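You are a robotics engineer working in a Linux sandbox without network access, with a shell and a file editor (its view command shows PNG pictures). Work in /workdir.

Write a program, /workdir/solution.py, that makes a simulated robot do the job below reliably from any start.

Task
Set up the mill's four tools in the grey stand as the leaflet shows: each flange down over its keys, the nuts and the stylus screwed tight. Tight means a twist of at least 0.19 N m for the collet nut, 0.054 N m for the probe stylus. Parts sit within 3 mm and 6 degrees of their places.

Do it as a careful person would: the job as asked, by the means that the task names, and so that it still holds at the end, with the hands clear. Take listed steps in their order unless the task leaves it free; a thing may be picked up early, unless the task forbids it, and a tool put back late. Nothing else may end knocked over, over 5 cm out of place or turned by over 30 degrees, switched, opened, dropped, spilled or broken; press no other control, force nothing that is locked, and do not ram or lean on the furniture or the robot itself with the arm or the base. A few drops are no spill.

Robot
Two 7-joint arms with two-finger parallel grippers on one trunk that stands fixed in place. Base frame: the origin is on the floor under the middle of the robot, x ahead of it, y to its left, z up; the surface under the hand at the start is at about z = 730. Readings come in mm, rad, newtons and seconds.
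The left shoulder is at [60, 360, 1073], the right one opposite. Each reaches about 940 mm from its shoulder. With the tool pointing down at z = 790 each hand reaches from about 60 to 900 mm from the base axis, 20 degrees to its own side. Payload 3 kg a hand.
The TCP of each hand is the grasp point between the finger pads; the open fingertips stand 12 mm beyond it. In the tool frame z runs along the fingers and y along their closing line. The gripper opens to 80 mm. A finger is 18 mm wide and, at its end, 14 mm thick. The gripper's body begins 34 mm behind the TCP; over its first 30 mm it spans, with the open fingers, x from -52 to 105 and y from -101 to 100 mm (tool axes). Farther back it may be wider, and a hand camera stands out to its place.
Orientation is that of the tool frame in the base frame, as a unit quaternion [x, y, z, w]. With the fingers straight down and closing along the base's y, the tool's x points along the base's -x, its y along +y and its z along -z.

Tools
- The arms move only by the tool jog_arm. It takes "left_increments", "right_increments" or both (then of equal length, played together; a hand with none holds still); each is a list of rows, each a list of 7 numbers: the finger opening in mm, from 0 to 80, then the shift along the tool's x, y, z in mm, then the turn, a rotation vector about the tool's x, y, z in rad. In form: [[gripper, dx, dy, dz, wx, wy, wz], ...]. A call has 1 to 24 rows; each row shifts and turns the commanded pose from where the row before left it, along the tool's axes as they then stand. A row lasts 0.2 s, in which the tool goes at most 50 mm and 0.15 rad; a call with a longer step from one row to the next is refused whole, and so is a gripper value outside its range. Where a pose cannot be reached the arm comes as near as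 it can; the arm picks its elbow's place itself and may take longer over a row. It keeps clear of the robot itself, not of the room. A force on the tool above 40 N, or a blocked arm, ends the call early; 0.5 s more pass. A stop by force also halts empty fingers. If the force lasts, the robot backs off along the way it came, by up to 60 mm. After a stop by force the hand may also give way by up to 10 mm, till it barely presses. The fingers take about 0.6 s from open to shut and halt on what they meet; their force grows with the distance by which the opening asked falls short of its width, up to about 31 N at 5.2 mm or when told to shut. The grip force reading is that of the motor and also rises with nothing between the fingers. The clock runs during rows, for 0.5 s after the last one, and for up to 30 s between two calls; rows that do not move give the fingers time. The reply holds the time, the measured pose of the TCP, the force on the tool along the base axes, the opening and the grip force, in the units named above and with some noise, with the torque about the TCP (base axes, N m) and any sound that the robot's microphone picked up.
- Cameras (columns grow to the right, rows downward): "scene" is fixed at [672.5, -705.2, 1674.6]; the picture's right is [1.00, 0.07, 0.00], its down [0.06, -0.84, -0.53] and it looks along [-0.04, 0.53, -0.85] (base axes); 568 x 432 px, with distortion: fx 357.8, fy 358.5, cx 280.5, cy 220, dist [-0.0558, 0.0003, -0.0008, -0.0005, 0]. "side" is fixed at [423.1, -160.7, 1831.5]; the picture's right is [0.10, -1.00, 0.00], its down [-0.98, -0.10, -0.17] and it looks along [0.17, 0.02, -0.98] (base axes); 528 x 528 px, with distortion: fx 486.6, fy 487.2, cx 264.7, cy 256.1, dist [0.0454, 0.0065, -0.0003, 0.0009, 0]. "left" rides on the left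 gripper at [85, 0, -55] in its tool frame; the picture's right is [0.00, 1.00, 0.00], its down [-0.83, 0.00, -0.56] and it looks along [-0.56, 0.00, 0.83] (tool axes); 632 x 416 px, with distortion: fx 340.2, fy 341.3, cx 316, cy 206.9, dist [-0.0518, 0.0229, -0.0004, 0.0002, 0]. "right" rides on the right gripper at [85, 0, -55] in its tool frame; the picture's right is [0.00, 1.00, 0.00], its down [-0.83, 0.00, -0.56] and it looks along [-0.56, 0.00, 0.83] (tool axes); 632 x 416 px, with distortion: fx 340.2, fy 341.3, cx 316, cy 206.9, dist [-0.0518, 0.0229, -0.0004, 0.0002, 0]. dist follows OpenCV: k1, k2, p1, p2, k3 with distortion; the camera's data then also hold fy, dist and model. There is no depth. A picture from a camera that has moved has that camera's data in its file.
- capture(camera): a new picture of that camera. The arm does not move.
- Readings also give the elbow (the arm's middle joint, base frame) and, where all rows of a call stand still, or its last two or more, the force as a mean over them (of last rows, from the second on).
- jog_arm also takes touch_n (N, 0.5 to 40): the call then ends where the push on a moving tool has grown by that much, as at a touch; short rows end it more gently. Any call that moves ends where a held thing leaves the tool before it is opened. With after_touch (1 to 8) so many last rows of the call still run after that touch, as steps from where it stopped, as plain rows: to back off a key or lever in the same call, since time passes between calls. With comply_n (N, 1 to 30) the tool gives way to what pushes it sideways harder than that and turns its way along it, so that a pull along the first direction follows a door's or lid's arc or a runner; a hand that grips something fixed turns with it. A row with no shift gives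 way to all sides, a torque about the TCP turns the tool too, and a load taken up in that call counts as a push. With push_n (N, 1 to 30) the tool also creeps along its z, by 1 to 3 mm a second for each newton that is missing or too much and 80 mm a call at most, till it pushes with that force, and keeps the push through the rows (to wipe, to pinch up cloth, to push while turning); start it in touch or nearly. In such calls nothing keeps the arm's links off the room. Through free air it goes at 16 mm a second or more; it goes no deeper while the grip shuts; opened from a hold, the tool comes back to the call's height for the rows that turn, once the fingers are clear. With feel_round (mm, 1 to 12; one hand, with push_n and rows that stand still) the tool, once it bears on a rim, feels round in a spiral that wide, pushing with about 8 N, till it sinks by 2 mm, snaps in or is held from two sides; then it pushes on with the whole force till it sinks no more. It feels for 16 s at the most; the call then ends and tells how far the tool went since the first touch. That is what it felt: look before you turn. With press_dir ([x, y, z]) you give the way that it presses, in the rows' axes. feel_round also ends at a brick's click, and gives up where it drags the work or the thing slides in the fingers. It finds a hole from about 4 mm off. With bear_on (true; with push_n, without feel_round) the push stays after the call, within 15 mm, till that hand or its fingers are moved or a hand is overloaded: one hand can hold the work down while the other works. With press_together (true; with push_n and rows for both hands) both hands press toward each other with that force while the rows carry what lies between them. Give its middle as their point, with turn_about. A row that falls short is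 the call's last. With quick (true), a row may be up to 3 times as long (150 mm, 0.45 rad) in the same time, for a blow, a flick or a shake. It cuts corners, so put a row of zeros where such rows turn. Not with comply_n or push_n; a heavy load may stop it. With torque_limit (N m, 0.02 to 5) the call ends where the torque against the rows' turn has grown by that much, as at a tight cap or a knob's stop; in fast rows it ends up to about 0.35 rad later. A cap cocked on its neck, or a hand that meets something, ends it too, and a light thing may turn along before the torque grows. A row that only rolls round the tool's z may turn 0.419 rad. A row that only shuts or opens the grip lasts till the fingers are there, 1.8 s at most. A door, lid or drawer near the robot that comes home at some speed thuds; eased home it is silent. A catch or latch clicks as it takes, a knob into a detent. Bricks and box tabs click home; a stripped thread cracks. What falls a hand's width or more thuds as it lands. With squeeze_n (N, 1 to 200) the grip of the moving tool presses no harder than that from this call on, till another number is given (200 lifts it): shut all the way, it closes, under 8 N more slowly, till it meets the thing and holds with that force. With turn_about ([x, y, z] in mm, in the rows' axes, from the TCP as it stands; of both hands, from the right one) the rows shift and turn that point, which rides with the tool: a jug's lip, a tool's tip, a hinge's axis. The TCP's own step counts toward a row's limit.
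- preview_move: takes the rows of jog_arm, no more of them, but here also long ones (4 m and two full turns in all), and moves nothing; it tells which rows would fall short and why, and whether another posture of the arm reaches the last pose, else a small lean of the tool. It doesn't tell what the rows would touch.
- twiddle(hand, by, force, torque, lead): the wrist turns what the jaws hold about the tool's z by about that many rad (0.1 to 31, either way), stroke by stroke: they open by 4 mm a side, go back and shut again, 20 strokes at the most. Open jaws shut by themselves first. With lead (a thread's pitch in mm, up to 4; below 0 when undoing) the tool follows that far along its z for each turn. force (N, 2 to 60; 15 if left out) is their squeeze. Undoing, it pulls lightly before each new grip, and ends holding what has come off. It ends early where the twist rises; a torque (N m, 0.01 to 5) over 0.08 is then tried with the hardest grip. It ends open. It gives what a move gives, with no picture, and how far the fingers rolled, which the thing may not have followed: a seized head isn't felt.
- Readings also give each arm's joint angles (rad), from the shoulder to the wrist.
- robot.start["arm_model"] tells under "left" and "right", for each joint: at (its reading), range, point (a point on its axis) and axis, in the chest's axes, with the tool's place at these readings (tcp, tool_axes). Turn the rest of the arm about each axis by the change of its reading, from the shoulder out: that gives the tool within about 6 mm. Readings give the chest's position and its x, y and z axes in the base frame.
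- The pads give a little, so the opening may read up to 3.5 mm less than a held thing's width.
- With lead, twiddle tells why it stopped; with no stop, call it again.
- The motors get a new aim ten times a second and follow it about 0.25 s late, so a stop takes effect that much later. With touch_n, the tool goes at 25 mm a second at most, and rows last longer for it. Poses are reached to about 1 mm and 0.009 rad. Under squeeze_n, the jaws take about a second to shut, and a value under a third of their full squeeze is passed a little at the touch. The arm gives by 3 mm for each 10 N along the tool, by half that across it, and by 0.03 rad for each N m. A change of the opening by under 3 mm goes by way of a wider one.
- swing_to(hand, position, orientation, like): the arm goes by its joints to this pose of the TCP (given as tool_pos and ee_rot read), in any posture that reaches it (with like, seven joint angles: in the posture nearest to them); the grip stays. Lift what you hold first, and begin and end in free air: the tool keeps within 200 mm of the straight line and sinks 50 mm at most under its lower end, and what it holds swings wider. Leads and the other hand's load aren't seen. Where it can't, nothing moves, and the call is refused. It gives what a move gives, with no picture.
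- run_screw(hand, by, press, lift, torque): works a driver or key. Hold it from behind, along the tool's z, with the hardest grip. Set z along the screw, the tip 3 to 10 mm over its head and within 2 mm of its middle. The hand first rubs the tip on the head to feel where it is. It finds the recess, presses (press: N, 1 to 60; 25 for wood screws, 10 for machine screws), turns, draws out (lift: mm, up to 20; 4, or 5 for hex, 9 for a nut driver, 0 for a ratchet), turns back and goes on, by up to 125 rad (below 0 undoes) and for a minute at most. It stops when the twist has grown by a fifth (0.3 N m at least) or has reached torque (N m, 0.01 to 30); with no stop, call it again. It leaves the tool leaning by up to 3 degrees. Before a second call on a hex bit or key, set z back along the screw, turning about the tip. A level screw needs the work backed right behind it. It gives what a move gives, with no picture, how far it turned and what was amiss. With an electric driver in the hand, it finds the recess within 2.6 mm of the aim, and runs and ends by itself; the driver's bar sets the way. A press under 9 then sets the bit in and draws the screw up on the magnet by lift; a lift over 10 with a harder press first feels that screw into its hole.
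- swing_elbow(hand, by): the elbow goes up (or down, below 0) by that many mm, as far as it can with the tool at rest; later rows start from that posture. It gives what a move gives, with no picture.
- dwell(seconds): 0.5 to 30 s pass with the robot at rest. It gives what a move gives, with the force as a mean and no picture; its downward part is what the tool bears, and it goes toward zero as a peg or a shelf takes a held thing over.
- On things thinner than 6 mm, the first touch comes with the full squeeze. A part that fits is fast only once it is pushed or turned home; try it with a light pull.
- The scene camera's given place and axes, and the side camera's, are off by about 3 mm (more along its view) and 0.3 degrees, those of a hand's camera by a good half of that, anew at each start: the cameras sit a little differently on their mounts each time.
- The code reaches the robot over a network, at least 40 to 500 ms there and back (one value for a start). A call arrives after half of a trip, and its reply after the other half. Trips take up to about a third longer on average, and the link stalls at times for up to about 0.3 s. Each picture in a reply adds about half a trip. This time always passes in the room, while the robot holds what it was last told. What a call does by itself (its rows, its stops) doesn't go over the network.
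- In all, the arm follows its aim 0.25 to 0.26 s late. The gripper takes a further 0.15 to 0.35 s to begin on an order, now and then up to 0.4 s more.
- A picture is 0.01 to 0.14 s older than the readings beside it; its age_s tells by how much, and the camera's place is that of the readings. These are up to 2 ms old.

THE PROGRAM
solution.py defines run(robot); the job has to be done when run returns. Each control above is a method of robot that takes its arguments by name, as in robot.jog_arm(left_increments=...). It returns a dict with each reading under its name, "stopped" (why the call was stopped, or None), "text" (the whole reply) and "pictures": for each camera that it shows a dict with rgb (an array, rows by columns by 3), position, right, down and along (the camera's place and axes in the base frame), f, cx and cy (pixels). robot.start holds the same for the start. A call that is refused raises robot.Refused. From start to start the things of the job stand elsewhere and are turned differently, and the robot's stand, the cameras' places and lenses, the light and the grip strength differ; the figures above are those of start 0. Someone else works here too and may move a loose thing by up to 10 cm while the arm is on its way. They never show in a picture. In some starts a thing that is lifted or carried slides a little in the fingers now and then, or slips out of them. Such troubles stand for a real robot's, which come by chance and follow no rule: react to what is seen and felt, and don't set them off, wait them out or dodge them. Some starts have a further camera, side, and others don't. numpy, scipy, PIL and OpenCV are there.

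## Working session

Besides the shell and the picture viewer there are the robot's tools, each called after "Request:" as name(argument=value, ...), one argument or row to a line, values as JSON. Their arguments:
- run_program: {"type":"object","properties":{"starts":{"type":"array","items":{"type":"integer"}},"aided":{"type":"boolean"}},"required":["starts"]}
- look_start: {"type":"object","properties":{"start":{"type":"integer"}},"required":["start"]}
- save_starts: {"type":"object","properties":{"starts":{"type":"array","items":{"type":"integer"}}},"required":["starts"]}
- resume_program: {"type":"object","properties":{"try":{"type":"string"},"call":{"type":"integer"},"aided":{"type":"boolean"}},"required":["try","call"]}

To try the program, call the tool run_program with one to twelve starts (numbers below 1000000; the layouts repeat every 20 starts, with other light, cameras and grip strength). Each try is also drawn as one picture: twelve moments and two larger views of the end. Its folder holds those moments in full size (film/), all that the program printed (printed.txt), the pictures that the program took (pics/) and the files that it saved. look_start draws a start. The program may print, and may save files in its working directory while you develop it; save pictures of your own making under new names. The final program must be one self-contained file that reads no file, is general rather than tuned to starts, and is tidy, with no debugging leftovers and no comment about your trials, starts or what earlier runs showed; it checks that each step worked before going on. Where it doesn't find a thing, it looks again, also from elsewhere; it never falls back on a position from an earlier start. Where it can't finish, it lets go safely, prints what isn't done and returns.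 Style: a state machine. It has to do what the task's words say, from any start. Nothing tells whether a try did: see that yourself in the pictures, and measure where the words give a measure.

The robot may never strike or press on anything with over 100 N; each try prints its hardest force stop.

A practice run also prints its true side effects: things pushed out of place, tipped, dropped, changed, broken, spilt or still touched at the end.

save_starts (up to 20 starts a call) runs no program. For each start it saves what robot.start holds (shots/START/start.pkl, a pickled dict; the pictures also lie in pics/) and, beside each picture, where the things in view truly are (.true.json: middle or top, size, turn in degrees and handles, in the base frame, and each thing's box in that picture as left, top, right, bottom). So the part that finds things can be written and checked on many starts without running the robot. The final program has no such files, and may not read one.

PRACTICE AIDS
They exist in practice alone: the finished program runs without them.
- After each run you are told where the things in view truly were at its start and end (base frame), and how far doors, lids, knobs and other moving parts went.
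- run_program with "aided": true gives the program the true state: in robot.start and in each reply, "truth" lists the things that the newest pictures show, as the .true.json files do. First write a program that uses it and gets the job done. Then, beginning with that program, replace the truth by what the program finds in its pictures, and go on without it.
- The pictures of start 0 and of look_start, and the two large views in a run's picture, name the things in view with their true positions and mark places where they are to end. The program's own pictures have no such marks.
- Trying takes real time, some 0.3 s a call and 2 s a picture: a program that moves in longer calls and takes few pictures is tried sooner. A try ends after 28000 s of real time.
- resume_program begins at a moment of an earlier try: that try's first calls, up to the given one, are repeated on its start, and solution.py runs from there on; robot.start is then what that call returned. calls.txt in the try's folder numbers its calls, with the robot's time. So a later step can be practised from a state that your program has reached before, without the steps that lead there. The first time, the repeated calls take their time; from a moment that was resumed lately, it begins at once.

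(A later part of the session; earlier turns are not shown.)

Request:
run_program(
  starts=[7,4],
  aided=true,
)

```text
start 7: the program ran to its end; ended at 1165 s after 607 calls; force stops 0; side effects: none; picture: runs/014_start7/film.png
truly, at the start (base frame, mm): collet chuck middle [559.0, 173.0, 808.0], turned -65.0 degrees; large collet middle [547.0, -512.0, 763.0], turned -90.0 degrees; end mill middle [667.0, -446.0, 771.0], turned -90.0 degrees; collet chuck middle [559.0, 91.0, 808.0], turned -125.0 degrees; medium collet middle [547.0, -570.0, 763.0], turned -90.0 degrees; chamfer mill middle [667.0, -490.0, 769.0], turned -90.0 degrees; collet chuck middle [641.0, 91.0, 808.0], turned -30.0 degrees; small collet middle [547.0, -454.0, 763.0], turned -90.0 degrees; twist drill middle [667.0, -534.0, 774.0], turned -90.0 degrees; touch probe middle [641.0, 173.0, 818.0], turned -75.0 degrees; collet nut middle [601.0, -446.0, 766.0], turned -89.0 degrees; collet nut middle [601.0, -508.0, 766.0], turned -96.0 degrees; collet nut middle [600.0, -583.0, 766.0], turned -92.0 degrees; probe stylus middle [667.0, -578.0, 771.0], turned -90.0 degrees; toe strap middle [581.0, 433.0, 737.0], turned 3.0 degrees; setting block middle [730.0, 418.0, 748.0], turned 0.0 degrees
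truly, at the end (base frame, mm): collet chuck middle [670.0, -231.0, 808.0], turned -91.0 degrees; large collet middle [670.0, -67.0, 878.0], turned -112.0 degrees; end mill middle [670.0, -67.0, 897.0], turned -122.0 degrees; collet chuck middle [670.0, -149.0, 808.0], turned -91.0 degrees; medium collet middle [670.0, -149.0, 878.0], turned -104.0 degrees; chamfer mill middle [670.0, -149.0, 895.0], turned -135.0 degrees; collet chuck middle [670.0, -67.0, 808.0], turned -91.0 degrees; small collet middle [670.0, -231.0, 878.0], turned -110.0 degrees; twist drill middle [670.0, -231.0, 900.0], turned -115.0 degrees; touch probe middle [670.0, -313.0, 818.0], turned -91.0 degrees; collet nut middle [670.0, -67.0, 885.0], turned 85.0 degrees; collet nut middle [670.0, -149.0, 885.0], turned 50.0 degrees; collet nut middle [670.0, -231.0, 884.0], turned -120.0 degrees; probe stylus middle [670.0, -313.0, 919.0], turned 86.0 degrees; leaflet middle [928.0, -121.0, 863.0], turned -93.0 degrees; toe strap middle [581.0, 505.0, 737.0], turned -2.0 degrees
Trouble in lift (chuck): it slipped out of the fingers
clock 1164.8 calls 607 pictures 85

start 4: the program ran to its end; ended at 1099 s after 633 calls; force stops 1, the hardest at 40 N; side effects: none; picture: runs/014_start4/film.png
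truly, at the start (base frame, mm): collet chuck middle [559.0, 173.0, 808.0], turned -65.0 degrees; large collet middle [547.0, -512.0, 763.0], turned -90.0 degrees; end mill middle [667.0, -446.0, 771.0], turned -90.0 degrees; collet chuck middle [559.0, 91.0, 808.0], turned -125.0 degrees; medium collet middle [547.0, -570.0, 763.0], turned -90.0 degrees; chamfer mill middle [667.0, -490.0, 769.0], turned -90.0 degrees; collet chuck middle [641.0, 91.0, 808.0], turned -30.0 degrees; small collet middle [547.0, -454.0, 763.0], turned -90.0 degrees; twist drill middle [667.0, -534.0, 774.0], turned -90.0 degrees; touch probe middle [641.0, 173.0, 818.0], turned -75.0 degrees; collet nut middle [607.0, -448.0, 766.0], turned -90.0 degrees; collet nut middle [607.0, -512.0, 766.0], turned -90.0 degrees; collet nut middle [599.0, -571.0, 766.0], turned -91.0 degrees; probe stylus middle [667.0, -578.0, 771.0], turned -90.0 degrees; setting block middle [730.0, 418.0, 748.0], turned 0.0 degrees; toe strap middle [581.0, 433.0, 737.0], turned 3.0 degrees
truly, at the end (base frame, mm): collet chuck middle [670.0, -231.0, 808.0], turned -91.0 degrees; large collet middle [670.0, -67.0, 878.0], turned -107.0 degrees; end mill middle [670.0, -67.0, 897.0], turned -122.0 degrees; collet chuck middle [670.0, -150.0, 808.0], turned -91.0 degrees; medium collet middle [670.0, -150.0, 878.0], turned -105.0 degrees; chamfer mill middle [670.0, -149.0, 895.0], turned -120.0 degrees; collet chuck middle [670.0, -67.0, 808.0], turned -91.0 degrees; small collet middle [670.0, -231.0, 878.0], turned -117.0 degrees; twist drill middle [670.0, -231.0, 900.0], turned -114.0 degrees; touch probe middle [670.0, -313.0, 818.0], turned -91.0 degrees; collet nut middle [670.0, -67.0, 884.0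], turned 83.0 degrees; collet nut middle [670.0, -150.0, 885.0], turned 29.0 degrees; collet nut middle [670.0, -231.0, 885.0], turned -106.0 degrees; probe stylus middle [670.0, -313.0, 919.0], turned 83.0 degrees; toe strap middle [581.0, 505.0, 737.0], turned -2.0 degrees; toe strap middle [581.0, 433.0, 737.0], turned 3.0 degrees
Trouble in lift (red collet): it slipped out of the fingers
Trouble in grasp (green collet): the fingers did not close on it
Trouble in lift (green collet): it slipped out of the fingers
clock 1098.6 calls 633 pictures 88
```

```bash
cd /workdir && ls && wc -l src/* debug.py && cat src/h_job.py
```

```text
build.py
cams.pkl
data.py
debug.py
ed.py
exp
geo.py
held.py
lab.py
mock.py
mont.py
pics
runs
shots
solution.py
src
start0
t_b.py
t_col.py
t_find.py
t_hunt.py
t_ov.py
t_prof.py
t_rect.py
t_room.py
t_sec.py
t_stand.py
t_stand2.py
t_stand3.py
v
    5 src/0_doc.txt
   89 src/a_geometry.py
  199 src/b_models.py
  189 src/c_pictures.py
  177 src/d_finding.py
  226 src/e_world.py
  145 src/f_arm.py
  154 src/g_plans.py
  445 src/h_job.py
   97 debug.py
 1726 total


# ---------------------------------------------------------------- the state machine

SURE, LIKELY = 0.45, 0.31      # scores of a sighting
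ATTEMPTS = 9                   # at one step of the leaflet
PROBES = [np.zeros(3)] + [radius * heading(angle) for radius, count in ((1.2, 6), (2.4, 10), (3.6, 14))
                          for angle in np.arange(count) * 360.0 / count]


class Job:
    """Each state does one thing, checks it, and returns the next state."""

    def __init__(self, robot):
        self.robot, self.arm, self.camera, self.world = robot, Arm(robot, "right"), Camera(), World()
        self.steps, self.undone = list(LEAFLET), []
        self.references, self.leads = [], []
        self.part = self.grip = self.hold = self.landing = self.resting_pose = None
        self.attempts = 0

    def run(self):
        state = self.survey
        while state:
            try:
                state = state()
            except (Trouble, self.robot.Refused) as trouble:
                print(f"Trouble in {state.__name__}{f' ({self.part.kind.name})' if self.part else ''}: {trouble}")
                state = self.finish if state == self.give_up or not self.part else self.recover

    # ---- moving and looking

    @property
    def load(self):
        return self.hold.skin(self.part.solid) if self.arm.holding else None

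    def surroundings(self, margin):
        """The relief of everything that is not in the hand."""
        return self.world.relief(without=self.part if self.arm.holding else None).widened(margin)

    def travel(self, *goals):
        """Goes to the last pose by way of the others, as low as is safe."""
        arm, poses = self.arm, [self.arm.pose]
        for corner in route(arm.pose, goals, self.surroundings(12), arm.opening if arm.holding else arm.grip, self.load):
            if np.linalg.norm(corner.place - poses[-1].place) > 0.01 or corner[1:] != poses[-1][1:]:
                poses += between(poses[-1], corner, 30 if arm.holding else 45)
        arm.move(poses[1:])

    def lower(self, pose, slack):
        """Brings the open hand down to the pose, gently, and at most `slack` mm short of it."""
        arm = self.arm
        above = self.surroundings(12).above(pose, arm.grip, 3)
        self.travel(above.raised(15))
        if not arm.feel(above, 6):
            arm.settle()
            arm.feel(pose, 6, stride=4)
        if arm.frame.place[2] > pose.place[2] + slack:
            raise Trouble("the fingers met something")

    def take(self, width):
        self.arm.shut()
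        if not -4 < self.arm.opening - width < 1.5:
            self.arm.holding = False
            raise Trouble("the fingers did not close on it")

    def let_go(self, opening):
        """Opens the fingers, and rises until they have room to open fully."""
        arm = self.arm
        arm.open(opening)
        self.hold = None
        arm.move(between(arm.pose, self.surroundings(12).above(arm.pose.raised(10), 80, 10), 25))
        arm.grip = 80.0

    def look_from(self, pose):
        self.travel(pose)
        return self.arm.look(self.camera)

    def inspect(self, point, radius, distance=155):
        """Two close pictures of a thing, from different sides."""
        poses = viewpoints(point, radius, self.world.relief(), self.arm.pose.yaw, distance)
        return [self.look_from(pose) for pose in poses]

    # ---- getting to know the bench

    def survey(self):
        left, world = Arm(self.robot, "left"), self.world
        left.move(between(left.pose, Pose(np.array([450.0, 480.0, 1100.0]), 0.0, 0.0), 45))
        for spots in (((600, -480), (600, -180), (590, 90)), ((480, 150), (480, -200), (480, -650), (720, -350))):
            for x, y in spots:
                pose = Pose(np.array([x, y, 1100.0]), 0.0, -20.0)
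                self.arm.move(between(self.arm.pose, pose, 45))
                self.references.append((pose, self.arm.look(self.camera)))
            views = [view for _, view in self.references]
            self.camera.balance(views)
            self.camera.align(views)
            if all([find_fixture(fixture, views, world.bench) for fixture in (world.stand, world.rack, world.tray)]):
                world.stand.face(views)
                return self.calibrate
        raise Trouble("the stand, the rack or the tray was not found")

    def calibrate(self):
        """Feels the height of the stand, then fits the stand and the camera's mount to pictures from all sides."""
        arm, world, stand = self.arm, self.world, self.world.stand
        spot = Pose(to_base(stand.frame, np.array([0, -28, 12])), bearing(stand.frame.axes[1]), 0.0)
        arm.grip = 0.0
        arm.move(between(arm.pose, spot.raised(200), 45) + between(spot.raised(200), spot.raised(25), 45))
        if not arm.feel(spot.raised(-20), 4, stride=2.5):
            raise Trouble("the stand's top was not felt")
        world.rest_on(arm.frame.place[2] - 12 - stand.height)
        arm.grip = 80.0
        views = [view for _, view in self.references]
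        views += [self.look_from(viewpoint(stand.frame.place, yaw, 195)) for yaw in steps(*yaw_range(spot.place), 100)]
        self.camera.align(views)
        fit = fit_edges(stand.outline, stand.frame, views, (5, 5, 0, 0, 0, 0.05), (3, 3, 3, 0.01, 0.01, 0.01),
                        (8, 6, 4, 3, 2, 2, 1.5, 1.5))
        if fit.support < 0.6:
            raise Trouble("the stand does not look as it should")
        stand.frame, self.camera.mount = fit.frame, fit.mount
        for fixture in (world.rack, world.tray):
            find_fixture(fixture, views, world.bench)
        return self.take_stock

    def take_stock(self):
        """Notes the parts that stand in the rack and the tray."""
        world = self.world
        for yaw in (60.0, -15.0):
            pose = viewpoint(world.tray.frame.place + 20 * UP, yaw, 240, -10.0)
            self.references.append((pose, self.look_from(pose)))
        for kind in sorted({part.kind for part in world.parts}, key=lambda kind: (-kind.solid.radius, kind.name)):
            found = self.at_home(kind, [view for _, view in self.references])
            for part in (part for part in world.parts if part.kind is kind):
                for sighting in found:
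                    if part.foot is None and sighting.score > LIKELY and not world.taken(sighting, part):
                        part.seen_as(sighting)
        return self.choose

    def at_home(self, kind, views):
        """Sightings of such a part standing in its rack or tray, in pictures taken from the reference poses."""
        fixture = self.world.home(kind)
        spans = [steps(-half, half, 2.5) for half in fixture.half - 8]
        centres = to_base(fixture.frame, grid(*spans, [kind.solid.length / 2 - kind.sink]))
        return sightings(kind.solid, centres, UP, kind.sink - 1, views[:-2] if kind in HOLDERS else views[-2:], STANDING, 8)

    # ---- finding the next part

    def choose(self):
        if not self.steps:
            return self.finish
        kind, pocket = self.steps.pop(0)
        goal = self.world.stand.pocket(pocket)
        self.part = min((part for part in self.world.parts if part.kind is kind and part.pocket is None),
                        key=lambda part: np.inf if part.foot is None else np.linalg.norm(part.foot - goal))
        self.part.pocket, self.attempts, self.leads = pocket, 0, []
        return self.search if self.part.foot is None else self.locate

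    def examine(self, heights):
        """Looks for the part where it is thought to be: upright and this much higher, or in any attitude nearby."""
        part, solid, world = self.part, self.part.solid, self.world
        views = self.inspect(part.middle, solid.radius)
        found = []
        if tilt(part.axis) < 10:
            centres = part.foot + grid(steps(-10, 10, 2), steps(-10, 10, 2), np.array(heights) + solid.length / 2)
            found = sightings(solid, centres, UP, part.floor, views, LOOSE, 3)
        found = [sighting for sighting in found if not world.taken(sighting, part)]
        if not found or found[0].score < SURE:
            for reach in (15, 45):
                spots = world.surface(part.middle + grid(steps(-reach, reach, 1), steps(-reach, reach, 1), [0]))
                found += [sighting._replace(score=0.85 * sighting.score)
                          for sighting in hunt(solid, spots, views, 4, 400 * reach) if not world.taken(sighting, part)]
        best = max(found, key=lambda sighting: sighting.score, default=None)
        if best is None or best.score < LIKELY:
            return False
        part.seen_as(self.refined(best, views))
        part.slot = slot_bearing(part.foot, views) if part.kind in HOLDERS and tilt(part.axis) < 6 else None
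        return True

    def refined(self, sighting, views):
        """The sighting with its attitude set straight, where it is all but upright or lying flat."""
        kind, solid = self.part.kind, self.part.solid
        foot, axis = sighting.foot, sighting.axis
        middle = foot + axis * solid.length / 2
        if tilt(axis) < 2.5:
            rest = self.world.surface(foot)[2] - kind.sink * (sighting.floor > 0)
            if abs(foot[2] - rest) < 2:
                return polish(solid, np.r_[middle[:2], rest], UP, sighting.floor, views, STANDING)
            return polish(solid, middle - UP * solid.length / 2, UP, sighting.floor, views, UPRIGHT)
        rest = self.world.surface(middle)[2] + solid.radius
        if abs(axis[2]) < 0.08 and abs(middle[2] - rest) < 4:
            axis = unit(axis * [1, 1, 0])
            centres = np.r_[middle[:2], rest] + grid([0], steps(-3, 3, 1), steps(-8, 8, 1)) @ frame_along(axis, UP)
            sighting = (sightings(solid, centres, axis, -1, views, LYING, 2) + [sighting])[0]
        if kind in CUTTERS and sighting.floor < 0 and not fluted_end_up(solid, sighting, views):
            return sighting._replace(foot=sighting.foot + sighting.axis * solid.length, axis=-sighting.axis)
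        return sighting

    def locate(self):
        while not self.examine([0]):
            if not self.leads:
                return self.search
            self.part.seen_as(self.leads.pop(0))
        self.leads = []
        return self.judge

    def search(self):
        """Takes the survey's pictures again, and hunts for the part wherever they have changed."""
        part, world = self.part, self.world
        self.attempts += 3
        if self.attempts > ATTEMPTS:
            return self.give_up
        part.foot = None
        pairs = [(self.look_from(pose), earlier) for pose, earlier in self.references]
        spots = np.concatenate([world.news(view, earlier, part.solid.radius) for view, earlier in pairs])
        tiles, found = np.rint(spots / 50) @ [1, 100, 10000], self.at_home(part.kind, [view for view, _ in pairs])
        for tile in np.unique(tiles):
            here = spots[tiles == tile]
            middle = here.mean(0)
            views = sorted((view for view, _ in pairs if view.read(view.clear, view.project(middle))),
                           key=lambda view: np.linalg.norm(view.eye - middle))[:3]
            if len(here) > 5 and views:
                found += hunt(part.solid, here, views, 2, 4000)
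        self.leads = []
        for sighting in sorted(found, key=lambda sighting: -sighting.score):
            if not world.taken(sighting, part) and len(self.leads) < 5 and all(
                    np.linalg.norm(sighting.foot - lead.foot) > 30 for lead in self.leads):
                self.leads.append(sighting)
        if not self.leads:
            return self.search
        part.seen_as(self.leads.pop(0))
        return self.locate

    def judge(self):
        """Decides from the part's pose what is left to do with it."""
        part, kind = self.part, self.part.kind
        offset = part.foot - self.world.centre(part.pocket)
        centred = np.linalg.norm(offset[:2]) < 2.5 and tilt(part.axis) < 4
        if centred and abs(offset[2] - kind.seat) < 2 and (part.tight or not kind.twist):
            part.placed = True
            return self.choose
        self.attempts += 1
        if self.attempts > ATTEMPTS:
            return self.give_up
        return self.screw if kind.twist and centred and offset[2] < kind.touch + 1.5 else self.grasp

    # ---- bringing it to its place

    def plan_grip(self):
        """A grip from which the part can go to its place; failing that, one from which it can be laid handier."""
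        part, world = self.part, self.world
        relief, others = world.relief(), world.relief(without=part).widened(2)
        centre, keys = world.centre(part.pocket), bearing(world.stand.frame.axes[0])
        reliefs, unreachable = {margin: relief.widened(margin) for margin in (7, 4, 1.5)}, set()
        for aside, leaning, margin in itertools.product((False, True), (False, True), reliefs):
            for grip in grips(part, reliefs[margin], margin, leaning):
                attitude = (aside, round(grip.pose.yaw / 25), round(grip.pose.pitch))
                if attitude in unreachable:
                    continue
                plan = None if aside else landing(others, part.kind, grip.hold, centre, keys, grip.opening)
                goal = (laying(others, world, part, grip.hold, grip.opening) if aside else
                        plan and grip.hold.pose(centre + part.kind.mouth * UP, plan.yaw))
                if goal:
                    if self.arm.can_reach(grip.pose.raised(60), grip.pose, grip.pose.raised(60), goal):
                        return grip, plan, goal if aside else grip.pose
                    unreachable.add(attitude)
        raise Trouble("there is no room to grip it")

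    def grasp(self):
        self.grip, self.landing, self.resting_pose = self.plan_grip()
        self.arm.grip = self.grip.opening
        self.lower(self.grip.pose, 3)
        self.take(self.grip.width)
        self.hold = Hold.of(self.arm.frame, self.part.foot, self.part.axis, self.grip.hold.slot)
        return self.lift

    def lift(self):
        arm = self.arm
        if arm.feel(self.surroundings(3).above(arm.pose.raised(8), arm.opening, 8, self.load), 22):
            arm.holding = False
            raise Trouble("it is stuck")
        return self.carry if self.landing else self.set_down

    def carry(self):
        """Takes the part along the front of the stand, and then over its pocket."""
        world, here = self.world, self.arm.pose
        centre = world.centre(self.part.pocket)
        over = self.surroundings(12).above(self.hold.pose(centre, self.landing.yaw), self.arm.opening, 18, self.load)
        square = bearing(world.stand.frame.axes[1])
        lane = [self.hold.pose(world.lane(point), square) for point in (here.place, centre)]
        self.travel(*lane * int(np.linalg.norm((here.place - centre)[:2]) > 60), over)
        return self.insert

    def check_hold(self):
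        """Measures how far the part has slid along its axis."""
        solid, view = self.part.solid, self.arm.look(self.camera)
        axis = self.hold.axis @ view.hand.axes
        centres = to_base(view.hand, self.hold.foot) + axis * (solid.length / 2 + steps(-16, 4, 0.5))[:, None]
        for sighting in sightings(solid, centres, axis, -1, [view], HELD, 2)[:1]:
            slide = (sighting.foot - to_base(view.hand, self.hold.foot)) @ axis
            if sighting.score > LIKELY and abs(slide) > 2:
                self.hold = self.hold._replace(foot=self.hold.foot + slide * self.hold.axis)

    def height(self):
        """How high the held part's foot is over the stand."""
        return to_base(self.arm.frame, self.hold.foot)[2] - self.world.stand.frame.place[2]

    def insert(self):
        """Lowers the part into its place, feeling round for the opening if it lands on the rim."""
        arm, kind, yaw = self.arm, self.part.kind, self.landing.yaw
        centre = self.world.centre(self.part.pocket)
        self.check_hold()
        arm.feel(self.hold.pose(centre + (kind.mouth + 4) * UP, yaw), 5)
        arm.settle()
        for shift in PROBES:
            foot = centre + shift + (kind.touch + self.landing.short - 5) * UP
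            goal = Pose(foot - self.hold.foot @ arm.frame.axes, yaw, self.hold.pitch)
            arm.move([goal.raised(arm.pose.place[2] - goal.place[2])])
            arm.feel(goal, 4 + 2 * (kind in HOLDERS), stride=3.5)
            if self.height() > kind.touch + self.landing.short + 4 and not shift.any():
                self.check_hold()
            if self.entered(centre + shift):
                break
            arm.move(between(arm.pose, arm.pose.raised(4), 10))
        else:
            raise Trouble("it does not go in")
        self.part.seen_as(Sighting(0.0, centre + kind.touch * UP, UP, kind.hidden - 1))
        if kind.twist:
            return self.screw
        self.let_go(self.grip.opening)
        return self.verify

    def entered(self, centre):
        """Works the part home from where it has touched. False if it stands on the rim instead."""
        arm, kind = self.arm, self.part.kind
        if kind.twist and self.height() < kind.mouth + 2.5:
            self.turn_pressing(max(self.landing.last_yaw, self.landing.yaw - 120), 8, 2.5)
            if self.height() < kind.mouth - 2 or arm.feel(arm.pose.raised(3), 4, stride=1.5):
                return True
            arm.move(between(arm.pose, self.hold.pose(centre + (kind.mouth + 2) * UP, self.landing.yaw), 10))
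        for swing in (-4, 4, 0) if kind in HOLDERS and self.hold.slot is not None else ():
            if kind.seat + 2.5 < self.height() < kind.seat + 12:
                self.turn_pressing(self.landing.yaw + swing, 0.9, 5)
        return self.height() < kind.mouth - 6 and not kind.twist

    def turn_pressing(self, yaw, pace, force):
        """Turns the held part round its axis while pressing it down."""
        arm = self.arm
        foot = to_base(arm.aim, self.hold.foot)
        arm.play([self.hold.pose(foot, turn) for turn in steps(arm.pose.yaw, yaw, pace)[1:]], about=self.hold.foot,
                 push_n=force, press_dir=[float(value) for value in -self.hold.axis])

    def set_down(self):
        """Puts the part where it was taken from, or on a free spot."""
        arm, part, pose = self.arm, self.part, self.resting_pose
        self.travel(self.surroundings(3).above(pose, arm.opening, 15, self.load))
        arm.feel(pose.raised(-1), 4)
        if pose is not self.grip.pose:
            part.seen_as(Sighting(0.0, to_base(pose, self.hold.foot), self.hold.axis @ pose.axes, -1))
        self.let_go(self.grip.opening)
        return self.locate

    # ---- screwing

    def plan_strokes(self):
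        part, kind = self.part, self.part.kind
        foot = self.world.centre(part.pocket) + kind.seat * UP
        relief = self.world.relief(without=part).widened(2)
        for hold in screwing_holds(kind):
            for allowed in (1, 3.5, 6):
                plan = sweep(relief, hold, foot, kind.width + 11, allowed)
                if plan and self.arm.can_reach(hold.pose(foot, plan.yaw), hold.pose(foot, plan.last_yaw)):
                    return hold, foot + plan.short * UP, plan
        raise Trouble("there is no room to turn it")

    def screw(self):
        """Turns the part stroke by stroke until it is tight."""
        arm, part, kind = self.arm, self.part, self.part.kind
        hold, foot, plan = self.plan_strokes()
        start, opening = hold.pose(foot, plan.yaw), kind.width + 11
        about, pace = (hold.foot, 8) if hold.pitch else (None, 17)
        arm.open(opening)
        self.hold = None
        self.lower(start, 2)
        for _ in range(math.ceil(7 * 360 / (plan.yaw - plan.last_yaw))):
            arm.settle()
            arm.move([start])
            self.take(kind.width)
            stroke = [hold.pose(foot, yaw) for yaw in steps(plan.yaw, plan.last_yaw, pace)[1:]]
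            if arm.play(stroke, about, torque_limit=max(0.1, 0.6 * kind.twist)):
                part.tight = self.tighten(hold, foot, plan.last_yaw)
            if part.tight:
                part.foot = foot - plan.short * UP
                self.let_go(opening)
                return self.verify
            arm.open(opening)
            arm.move([hold.pose(foot, yaw) for yaw in steps(arm.pose.yaw, plan.yaw, pace)])
        raise Trouble("it does not get tight")

    def tighten(self, hold, foot, last_yaw):
        """Turns on in small steps. True once the part bears the twist that is asked of it."""
        arm, wanted = self.arm, self.part.kind.twist
        for yaw in np.arange(arm.pose.yaw - 3, max(last_yaw, arm.pose.yaw - 65), -3):
            arm.move([hold.pose(foot, yaw)])
            if arm.reading("ft_torque")[2] > 0.7 * wanted and arm.twist() > wanted:
                return True
        return False

    # ---- checking, and ending

    def verify(self):
        return self.judge if self.examine(np.arange(-2, 13, 2)) else self.search

    def recover(self):
        arm, part = self.arm, self.part
        self.attempts += 1
        if self.attempts > ATTEMPTS:
            return self.give_up
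        if arm.holding and self.hold:
            return self.set_down
        next_state = self.search if part.foot is None else self.locate
        if self.hold and np.linalg.norm((to_base(arm.frame, self.hold.foot) - part.foot)[:2]) > 50:
            centre = self.world.centre(part.pocket)
            part.seen_as(Sighting(0.0, centre + part.kind.touch * UP, UP, part.kind.hidden - 1))
            next_state = self.verify if np.linalg.norm((arm.frame.place - centre)[:2]) < 50 else self.search
        self.let_go(max(arm.grip, arm.opening + 10))
        return next_state

    def give_up(self):
        """Leaves this step, and those that build on it, undone."""
        pocket = self.part.pocket
        self.undone += [(self.part.kind, pocket)] + [step for step in self.steps if step[1] == pocket]
        self.steps = [step for step in self.steps if step[1] != pocket]
        if self.arm.holding and self.hold:
            self.arm.feel(self.arm.pose.raised(-250), 4)
        self.let_go(self.arm.opening + 10)
        return self.choose

    def finish(self):
        arm = self.arm
        arm.open(max(arm.grip, arm.opening + 8))
        arm.play(between(arm.pose, arm.pose.raised(max(10.0, self.world.bench + 300 - arm.pose.place[2])), 30))
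        for kind, pocket in self.undone + self.steps:
            print(f"Not done: the {kind.name} of pocket {pocket + 1}")
        return None


def run(robot):
    Job(robot).run()
```

```bash
cd /workdir && cat src/0_doc.txt src/a_geometry.py src/b_models.py
```

```text
"""Sets up the mill's four tools in the stand, in the leaflet's order.

The right hand does the work and its camera finds everything, by fitting the shapes of the fixtures and parts to
the edges in its pictures. Lengths are in mm and angles in degrees.
"""
import functools
import itertools
import math
from collections import namedtuple
from typing import NamedTuple

import cv2
import numpy as np
from scipy import ndimage
from scipy.spatial.transform import Rotation

UP = np.array([0.0, 0.0, 1.0])


# ---------------------------------------------------------------- geometry

def unit(vector):
    vector = np.asarray(vector, float)
    return vector / np.maximum(np.linalg.norm(vector, axis=-1, keepdims=True), 1e-9)


def heading(degrees):
    angle = np.radians(degrees)
    return np.stack([np.cos(angle), np.sin(angle), np.zeros_like(angle)], -1)


def bearing(vector):
    return math.degrees(math.atan2(vector[1], vector[0]))


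def wrap(degrees, period=360.0):
    return (degrees + period / 2) % period - period / 2


def tilt(axis):
    return math.degrees(math.acos(np.clip(axis[2], -1, 1)))


def turned(rotvec):
    return cv2.Rodrigues(np.asarray(rotvec, float))[0]


def frame_along(axis, towards):
    """Rows x, y, z of the frame with z along the axis and x on the side of `towards`."""
    side = unit(np.cross(axis, np.asarray(towards) + [1e-4, 2e-4, 0.0]))
    return np.stack([np.cross(side, axis), side, np.broadcast_to(axis, side.shape)], -2)


def steps(low, high, spacing):
    return np.linspace(low, high, max(2, math.ceil(abs(high - low) / spacing) + 1))


def grid(*ranges):
    return np.stack(np.meshgrid(*ranges, indexing="ij"), -1).reshape(-1, len(ranges))


def ramp(value, zero, one):
    return np.clip((value - zero) / (one - zero), 0.0, 1.0)


Frame = namedtuple("Frame", "place axes")


def to_base(frame, points):
    return frame.place + points @ frame.axes


def to_local(frame, points):
    return (points - frame.place) @ frame.axes.T


Edges = namedtuple("Edges", "points tangents weights")


def join_edges(pieces):
    return Edges(*(np.concatenate(column) for column in zip(*pieces)))


def line_edges(start, end, spacing, weight=1.0):
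    start, end = np.asarray(start, float), np.asarray(end, float)
    count = max(1, round(np.linalg.norm(end - start) / spacing))
    share = (np.arange(count)[:, None] + 0.5) / count
    return Edges(start + share * (end - start), np.tile(unit(end - start), (count, 1)), np.full(count, weight))


def circle_edges(centre, radius, spacing):
    count = max(8, round(2 * math.pi * radius / spacing))
    angles = (np.arange(count) + 0.5) * 360.0 / count
    return Edges(centre + radius * heading(angles), heading(angles + 90), np.ones(count))


# ---------------------------------------------------------------- the hand

SHOULDER = np.array([60.0, -360.0, 1073.0])
CAMERA_PLACE, CAMERA_AXIS = np.array([85.0, 0.0, -55.0]), np.array([-0.56, 0.0, 0.83])


class Pose(namedtuple("Pose", "place yaw pitch")):
    """A pose of the hand whose closing line is level. Pitch leans the fingertips away from the camera."""

    @property
    def axes(self):
        """The tool's x, y and z as rows."""
        forward, cos, sin = heading(self.yaw), math.cos(math.radians(self.pitch)), math.sin(math.radians(self.pitch))
        return np.array([-cos * forward - sin * UP, heading(self.yaw + 90), sin * forward - cos * UP])

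    def shifted(self, shift):
        return self._replace(place=self.place + shift)

    def raised(self, height):
        return self.shifted(height * UP)


# ---------------------------------------------------------------- the parts' shapes

class Solid:
    """A turned shape: corners (radius, height, paint of the next face), from the foot up the outside."""

    def __init__(self, *profile):
        self.corners = np.array([corner[:2] for corner in profile], float)
        self.paints = [corner[2] for corner in profile]
        self.radius, self.length = self.corners.max(0)
        self.spacing = math.sqrt(self.radius * self.length) / 14
        self.sides = np.roll(self.corners, -1, 0) - self.corners
        self.normals = unit(self.sides[:, ::-1] * [1, -1])
        section = np.zeros((int(4 * self.length) + 12, int(8 * self.radius) + 12), np.uint8)
        self.zero = np.array([section.shape[1] // 2, 6])
        for mirror in (-4, 4):
            cv2.fillPoly(section, [(self.corners * [mirror, 4] + self.zero).round().astype(np.int32)], 1)
        self.core = cv2.erode(section, np.ones((5, 5), np.uint8))
        self.looks = {}

    @functools.lru_cache(maxsize=None)
    def skin(self, spacing):
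        """Points all over the surface."""
        rings = [corner + share * side for corner, side in zip(self.corners, self.sides)
                 for share in steps(0, 1, spacing / np.linalg.norm(side))[:-1]]
        return np.concatenate([circle_edges(height * UP, radius, spacing).points for radius, height in rings])

    def seen(self, points, eye):
        """Which points are not hidden by the solid itself."""
        way = points[:, None] + unit(eye - points)[:, None] * np.geomspace(1, 1.5 * self.length, 48)[:, None]
        column = np.minimum(4 * np.hypot(way[..., 0], way[..., 1]) + self.zero[0], self.core.shape[1] - 1)
        row = np.clip(4 * way[..., 2] + self.zero[1], 0, self.core.shape[0] - 1)
        return ~self.core[row.astype(int), column.astype(int)].any(1)

    def facing(self, face, points, eye):
        outward = unit(points * [1, 1, 0])
        return ((self.normals[face, 0] * outward + self.normals[face, 1] * UP) * unit(eye - points)).sum(1)

    def outline(self, eye, floor=-1.0, spacing=None):
        """The edges seen from `eye`, given in the solid's frame, that lie above the height `floor`."""
        spacing, pieces = spacing or self.spacing, []
        away, side = math.hypot(*eye[:2]), bearing(eye)
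        for k, (radius, height) in enumerate(self.corners):
            if radius > 0:
                rim = circle_edges(height * UP, radius, spacing)
                fronts = [self.facing(face, rim.points, eye) > 0 for face in (k - 1, k)]
                sharp = self.normals[k - 1] @ self.normals[k] < 0.8
                inner = 0.8 if self.paints[k - 1] != self.paints[k] else 0.3 * sharp
                weights = np.where(fronts[0] != fronts[1], 1.0, inner * fronts[0])
                pieces.append(rim._replace(weights=weights))
            outward, upward = self.normals[k]
            cosine = (radius - upward * (eye[2] - height) / outward) / max(away, 1e-6) if outward > 0.05 else 2
            if abs(cosine) < 1 and np.linalg.norm(self.sides[k]) > 0.7 * spacing:
                for sign in (-1, 1):
                    span = np.array([heading(side + sign * math.degrees(math.acos(cosine))), UP])
                    pieces.append(line_edges(self.corners[k] @ span, (self.corners[k] + self.sides[k]) @ span, spacing))
        edges = join_edges(pieces)
        weights = edges.weights * np.linalg.norm(np.cross(edges.tangents, unit(eye - edges.points)), axis=1)
        keep = (weights > 0.05) & (edges.points[:, 2] > floor)
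        keep[keep] = self.seen(edges.points[keep], eye)
        return Edges(edges.points[keep], edges.tangents[keep], weights[keep])

    def patches(self, eye, floor):
        """Points on the faces seen from `eye`, by paint, with the area that each stands for."""
        found = {}
        for k, paint in enumerate(self.paints):
            count = math.ceil(np.linalg.norm(self.sides[k]) / (2 * self.spacing))
            for share in (np.arange(count) + 0.5) / count if paint else ():
                radius, height = self.corners[k] + share * self.sides[k]
                points = circle_edges(height * UP, radius, 2 * self.spacing).points
                area = self.facing(k, points, eye) * radius * np.linalg.norm(self.sides[k]) / count / len(points)
                keep = (area > 0) & (height > floor) & self.seen(points, eye)
                found.setdefault(paint, []).append(np.c_[points[keep], area[keep]])
        return {paint: np.concatenate(rows) for paint, rows in found.items() if sum(map(len, rows))}

    def look(self, slant, floor):
        """A thinned outline and paint samples, for an eye `slant` degrees off the axis on the x side."""
        if (slant, floor) not in self.looks:
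            eye = self.length / 2 * UP + 250 * np.array([math.sin(math.radians(slant)), 0, math.cos(math.radians(slant))])
            edges = self.outline(eye, floor)
            chosen = thinned(edges.weights, 64)
            patches = {paint: (rows[thinned(rows[:, 3], 16), :3], rows[:, 3].sum() ** 0.3)
                       for paint, rows in self.patches(eye, floor).items()}
            self.looks[slant, floor] = edges.points[chosen], edges.tangents[chosen], patches
        return self.looks[slant, floor]


def thinned(weights, count):
    total = np.cumsum(weights)
    return np.searchsorted(total, (np.arange(count) + 0.5) / count * total[-1]) if len(total) else []


def holder_shape(*nose):
    return Solid((0, 0, "steel"), (7.5, 0, "steel"), (7.5, 6, "steel"), (5, 8, "steel"), (5, 16, "steel"),
                 (11, 17, "steel"), (12.7, 22, "steel"), (22.2, 87, "steel"), (31.2, 87, "steel"), (31.4, 96, "steel"),
                 (27, 99, "steel"), (27, 102, "steel"), (31.3, 104.6, "steel"), (30.8, 112.6, "steel"), *nose)


def collet_shape(paint, bore):
    return Solid((bore, 0, "steel"), (9.2, 0, "steel"), (12.2, 21.4, paint), (12.3, 30.3, paint), (10.5, 30.5, paint),
                 (10.3, 34.5, paint), (bore + 0.4, 34.5, None))


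def cutter_shape(paint, radius, length, point):
    return Solid((0, 0, paint), (radius, 0, paint), (radius, 0.5 * length, paint),
                 (radius - 0.4, length - point, paint), (0, length, None))


CHUCK = holder_shape((18.7, 112.7, "black"), (18.7, 122, "black"), (15.6, 125, "black"), (16, 135, "steel"),
                     (15.8, 144.5, "black"), (15.2, 146.3, "black"), (13, 146.4, "black"), (13, 125, "black"),
                     (0, 125, None))
PROBE = holder_shape((21.6, 112.7, "black"), (21.6, 145, "red"), (21.6, 151, "red"), (15, 156, "red"), (9, 156, "steel"),
                     (8.8, 165.5, "steel"), (3.6, 165.5, None), (3.5, 158, None), (0, 158, None))
NUT = Solid((16, 0.2, "black"), (21, 0.3, "black"), (20.8, 21, "black"), (18, 24.5, "black"), (11.4, 24.5, "black"),
            (11, 20, "black"), (16, 20, "black"))
STYLUS = Solid((0, 0, "steel"), (3, 0, "steel"), (3, 7, "steel"), (7, 7, "steel"), (6.9, 21.5, "steel"),
               (2, 23, "steel"), (2, 43.4, "red"), (2.9, 45.7, "red"), (1.7, 48, "red"), (0, 48.7, None))


# ---------------------------------------------------------------- the fixtures

class Fixture:
    """A flat-topped thing bolted to the bench. Its frame lies in the middle of its top, x along its length."""

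    def __init__(self, paint, half_length, half_width, height):
        self.paint, self.half, self.height = paint, np.array([half_length, half_width]), height
        self.frame = None

    def corners(self, extra=(0, 0)):
        return to_base(self.frame, np.c_[(self.half + extra) * [[1, 1], [1, -1], [-1, -1], [-1, 1]], np.zeros(4)])

    def covers(self, points):
        return (np.abs(to_local(self.frame, points)[..., :2]) < self.half).all(-1)

    def outline(self, view, frame):
        eye, pieces = to_local(frame, view.eye), []
        for k in (0, 1):
            for sign in (-1, 1):
                middle, along = sign * (self.half[k] - 0.2) * np.eye(3)[k], (self.half[1 - k] - 10) * np.eye(3)[1 - k]
                pieces.append(line_edges(middle - along - 0.4 * UP, middle + along - 0.4 * UP, 6,
                                         float(sign * eye[k] < self.half[k] - 18)))
        return join_edges(pieces)


class Stand(Fixture):
    POCKETS = np.array([-123.0, -41.0, 41.0, 123.0])[:, None] * [1, 0, 0]
    KEYS = np.concatenate([POCKETS + [-28.5, 0, 7.7], POCKETS + [28.5, 0, 7.7]])
    LABELS = ("red", "green", "blue")

    def __init__(self):
        super().__init__("slate", 172, 48, 92)

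    def pocket(self, number):
        return to_base(self.frame, self.POCKETS[number])

    def outline(self, view, frame):
        eye, pieces = to_local(frame, view.eye), [super().outline(view, frame)]
        for pocket in self.POCKETS[1:3]:
            rim = circle_edges(pocket - 0.4 * UP, 22.7, 4)
            outward = unit(rim.points - pocket)
            pieces.append(rim._replace(weights=1.0 * (outward @ unit(eye - pocket) > 0.15) * (abs(outward[:, 1]) > 0.55)))
        for key in self.KEYS:
            for k, half in enumerate((4.5, 6.0)):
                for sign in (-1, 1):
                    middle, along = key + sign * half * np.eye(3)[k], 3.5 * np.eye(3)[1 - k]
                    pieces.append(line_edges(middle - along, middle + along, 3.5, float(sign * (eye - key)[k] < 0)))
        return join_edges(pieces)

    def face(self, views):
        """Turns the frame so that the pockets count as their coloured labels do, with y pointing to the back."""
        def labels_shown(frame):
            return max(np.mean([view.paint(paint, to_base(frame, pocket + patch))
                                for paint, pocket in zip(self.LABELS, self.POCKETS)]) for view in views)

        patch = grid(steps(-10, 10, 4), [-49.0], steps(-18, -6, 4))
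        self.frame = max(self.frame, Frame(self.frame.place, self.frame.axes * [[-1], [-1], [1]]), key=labels_shown)
```

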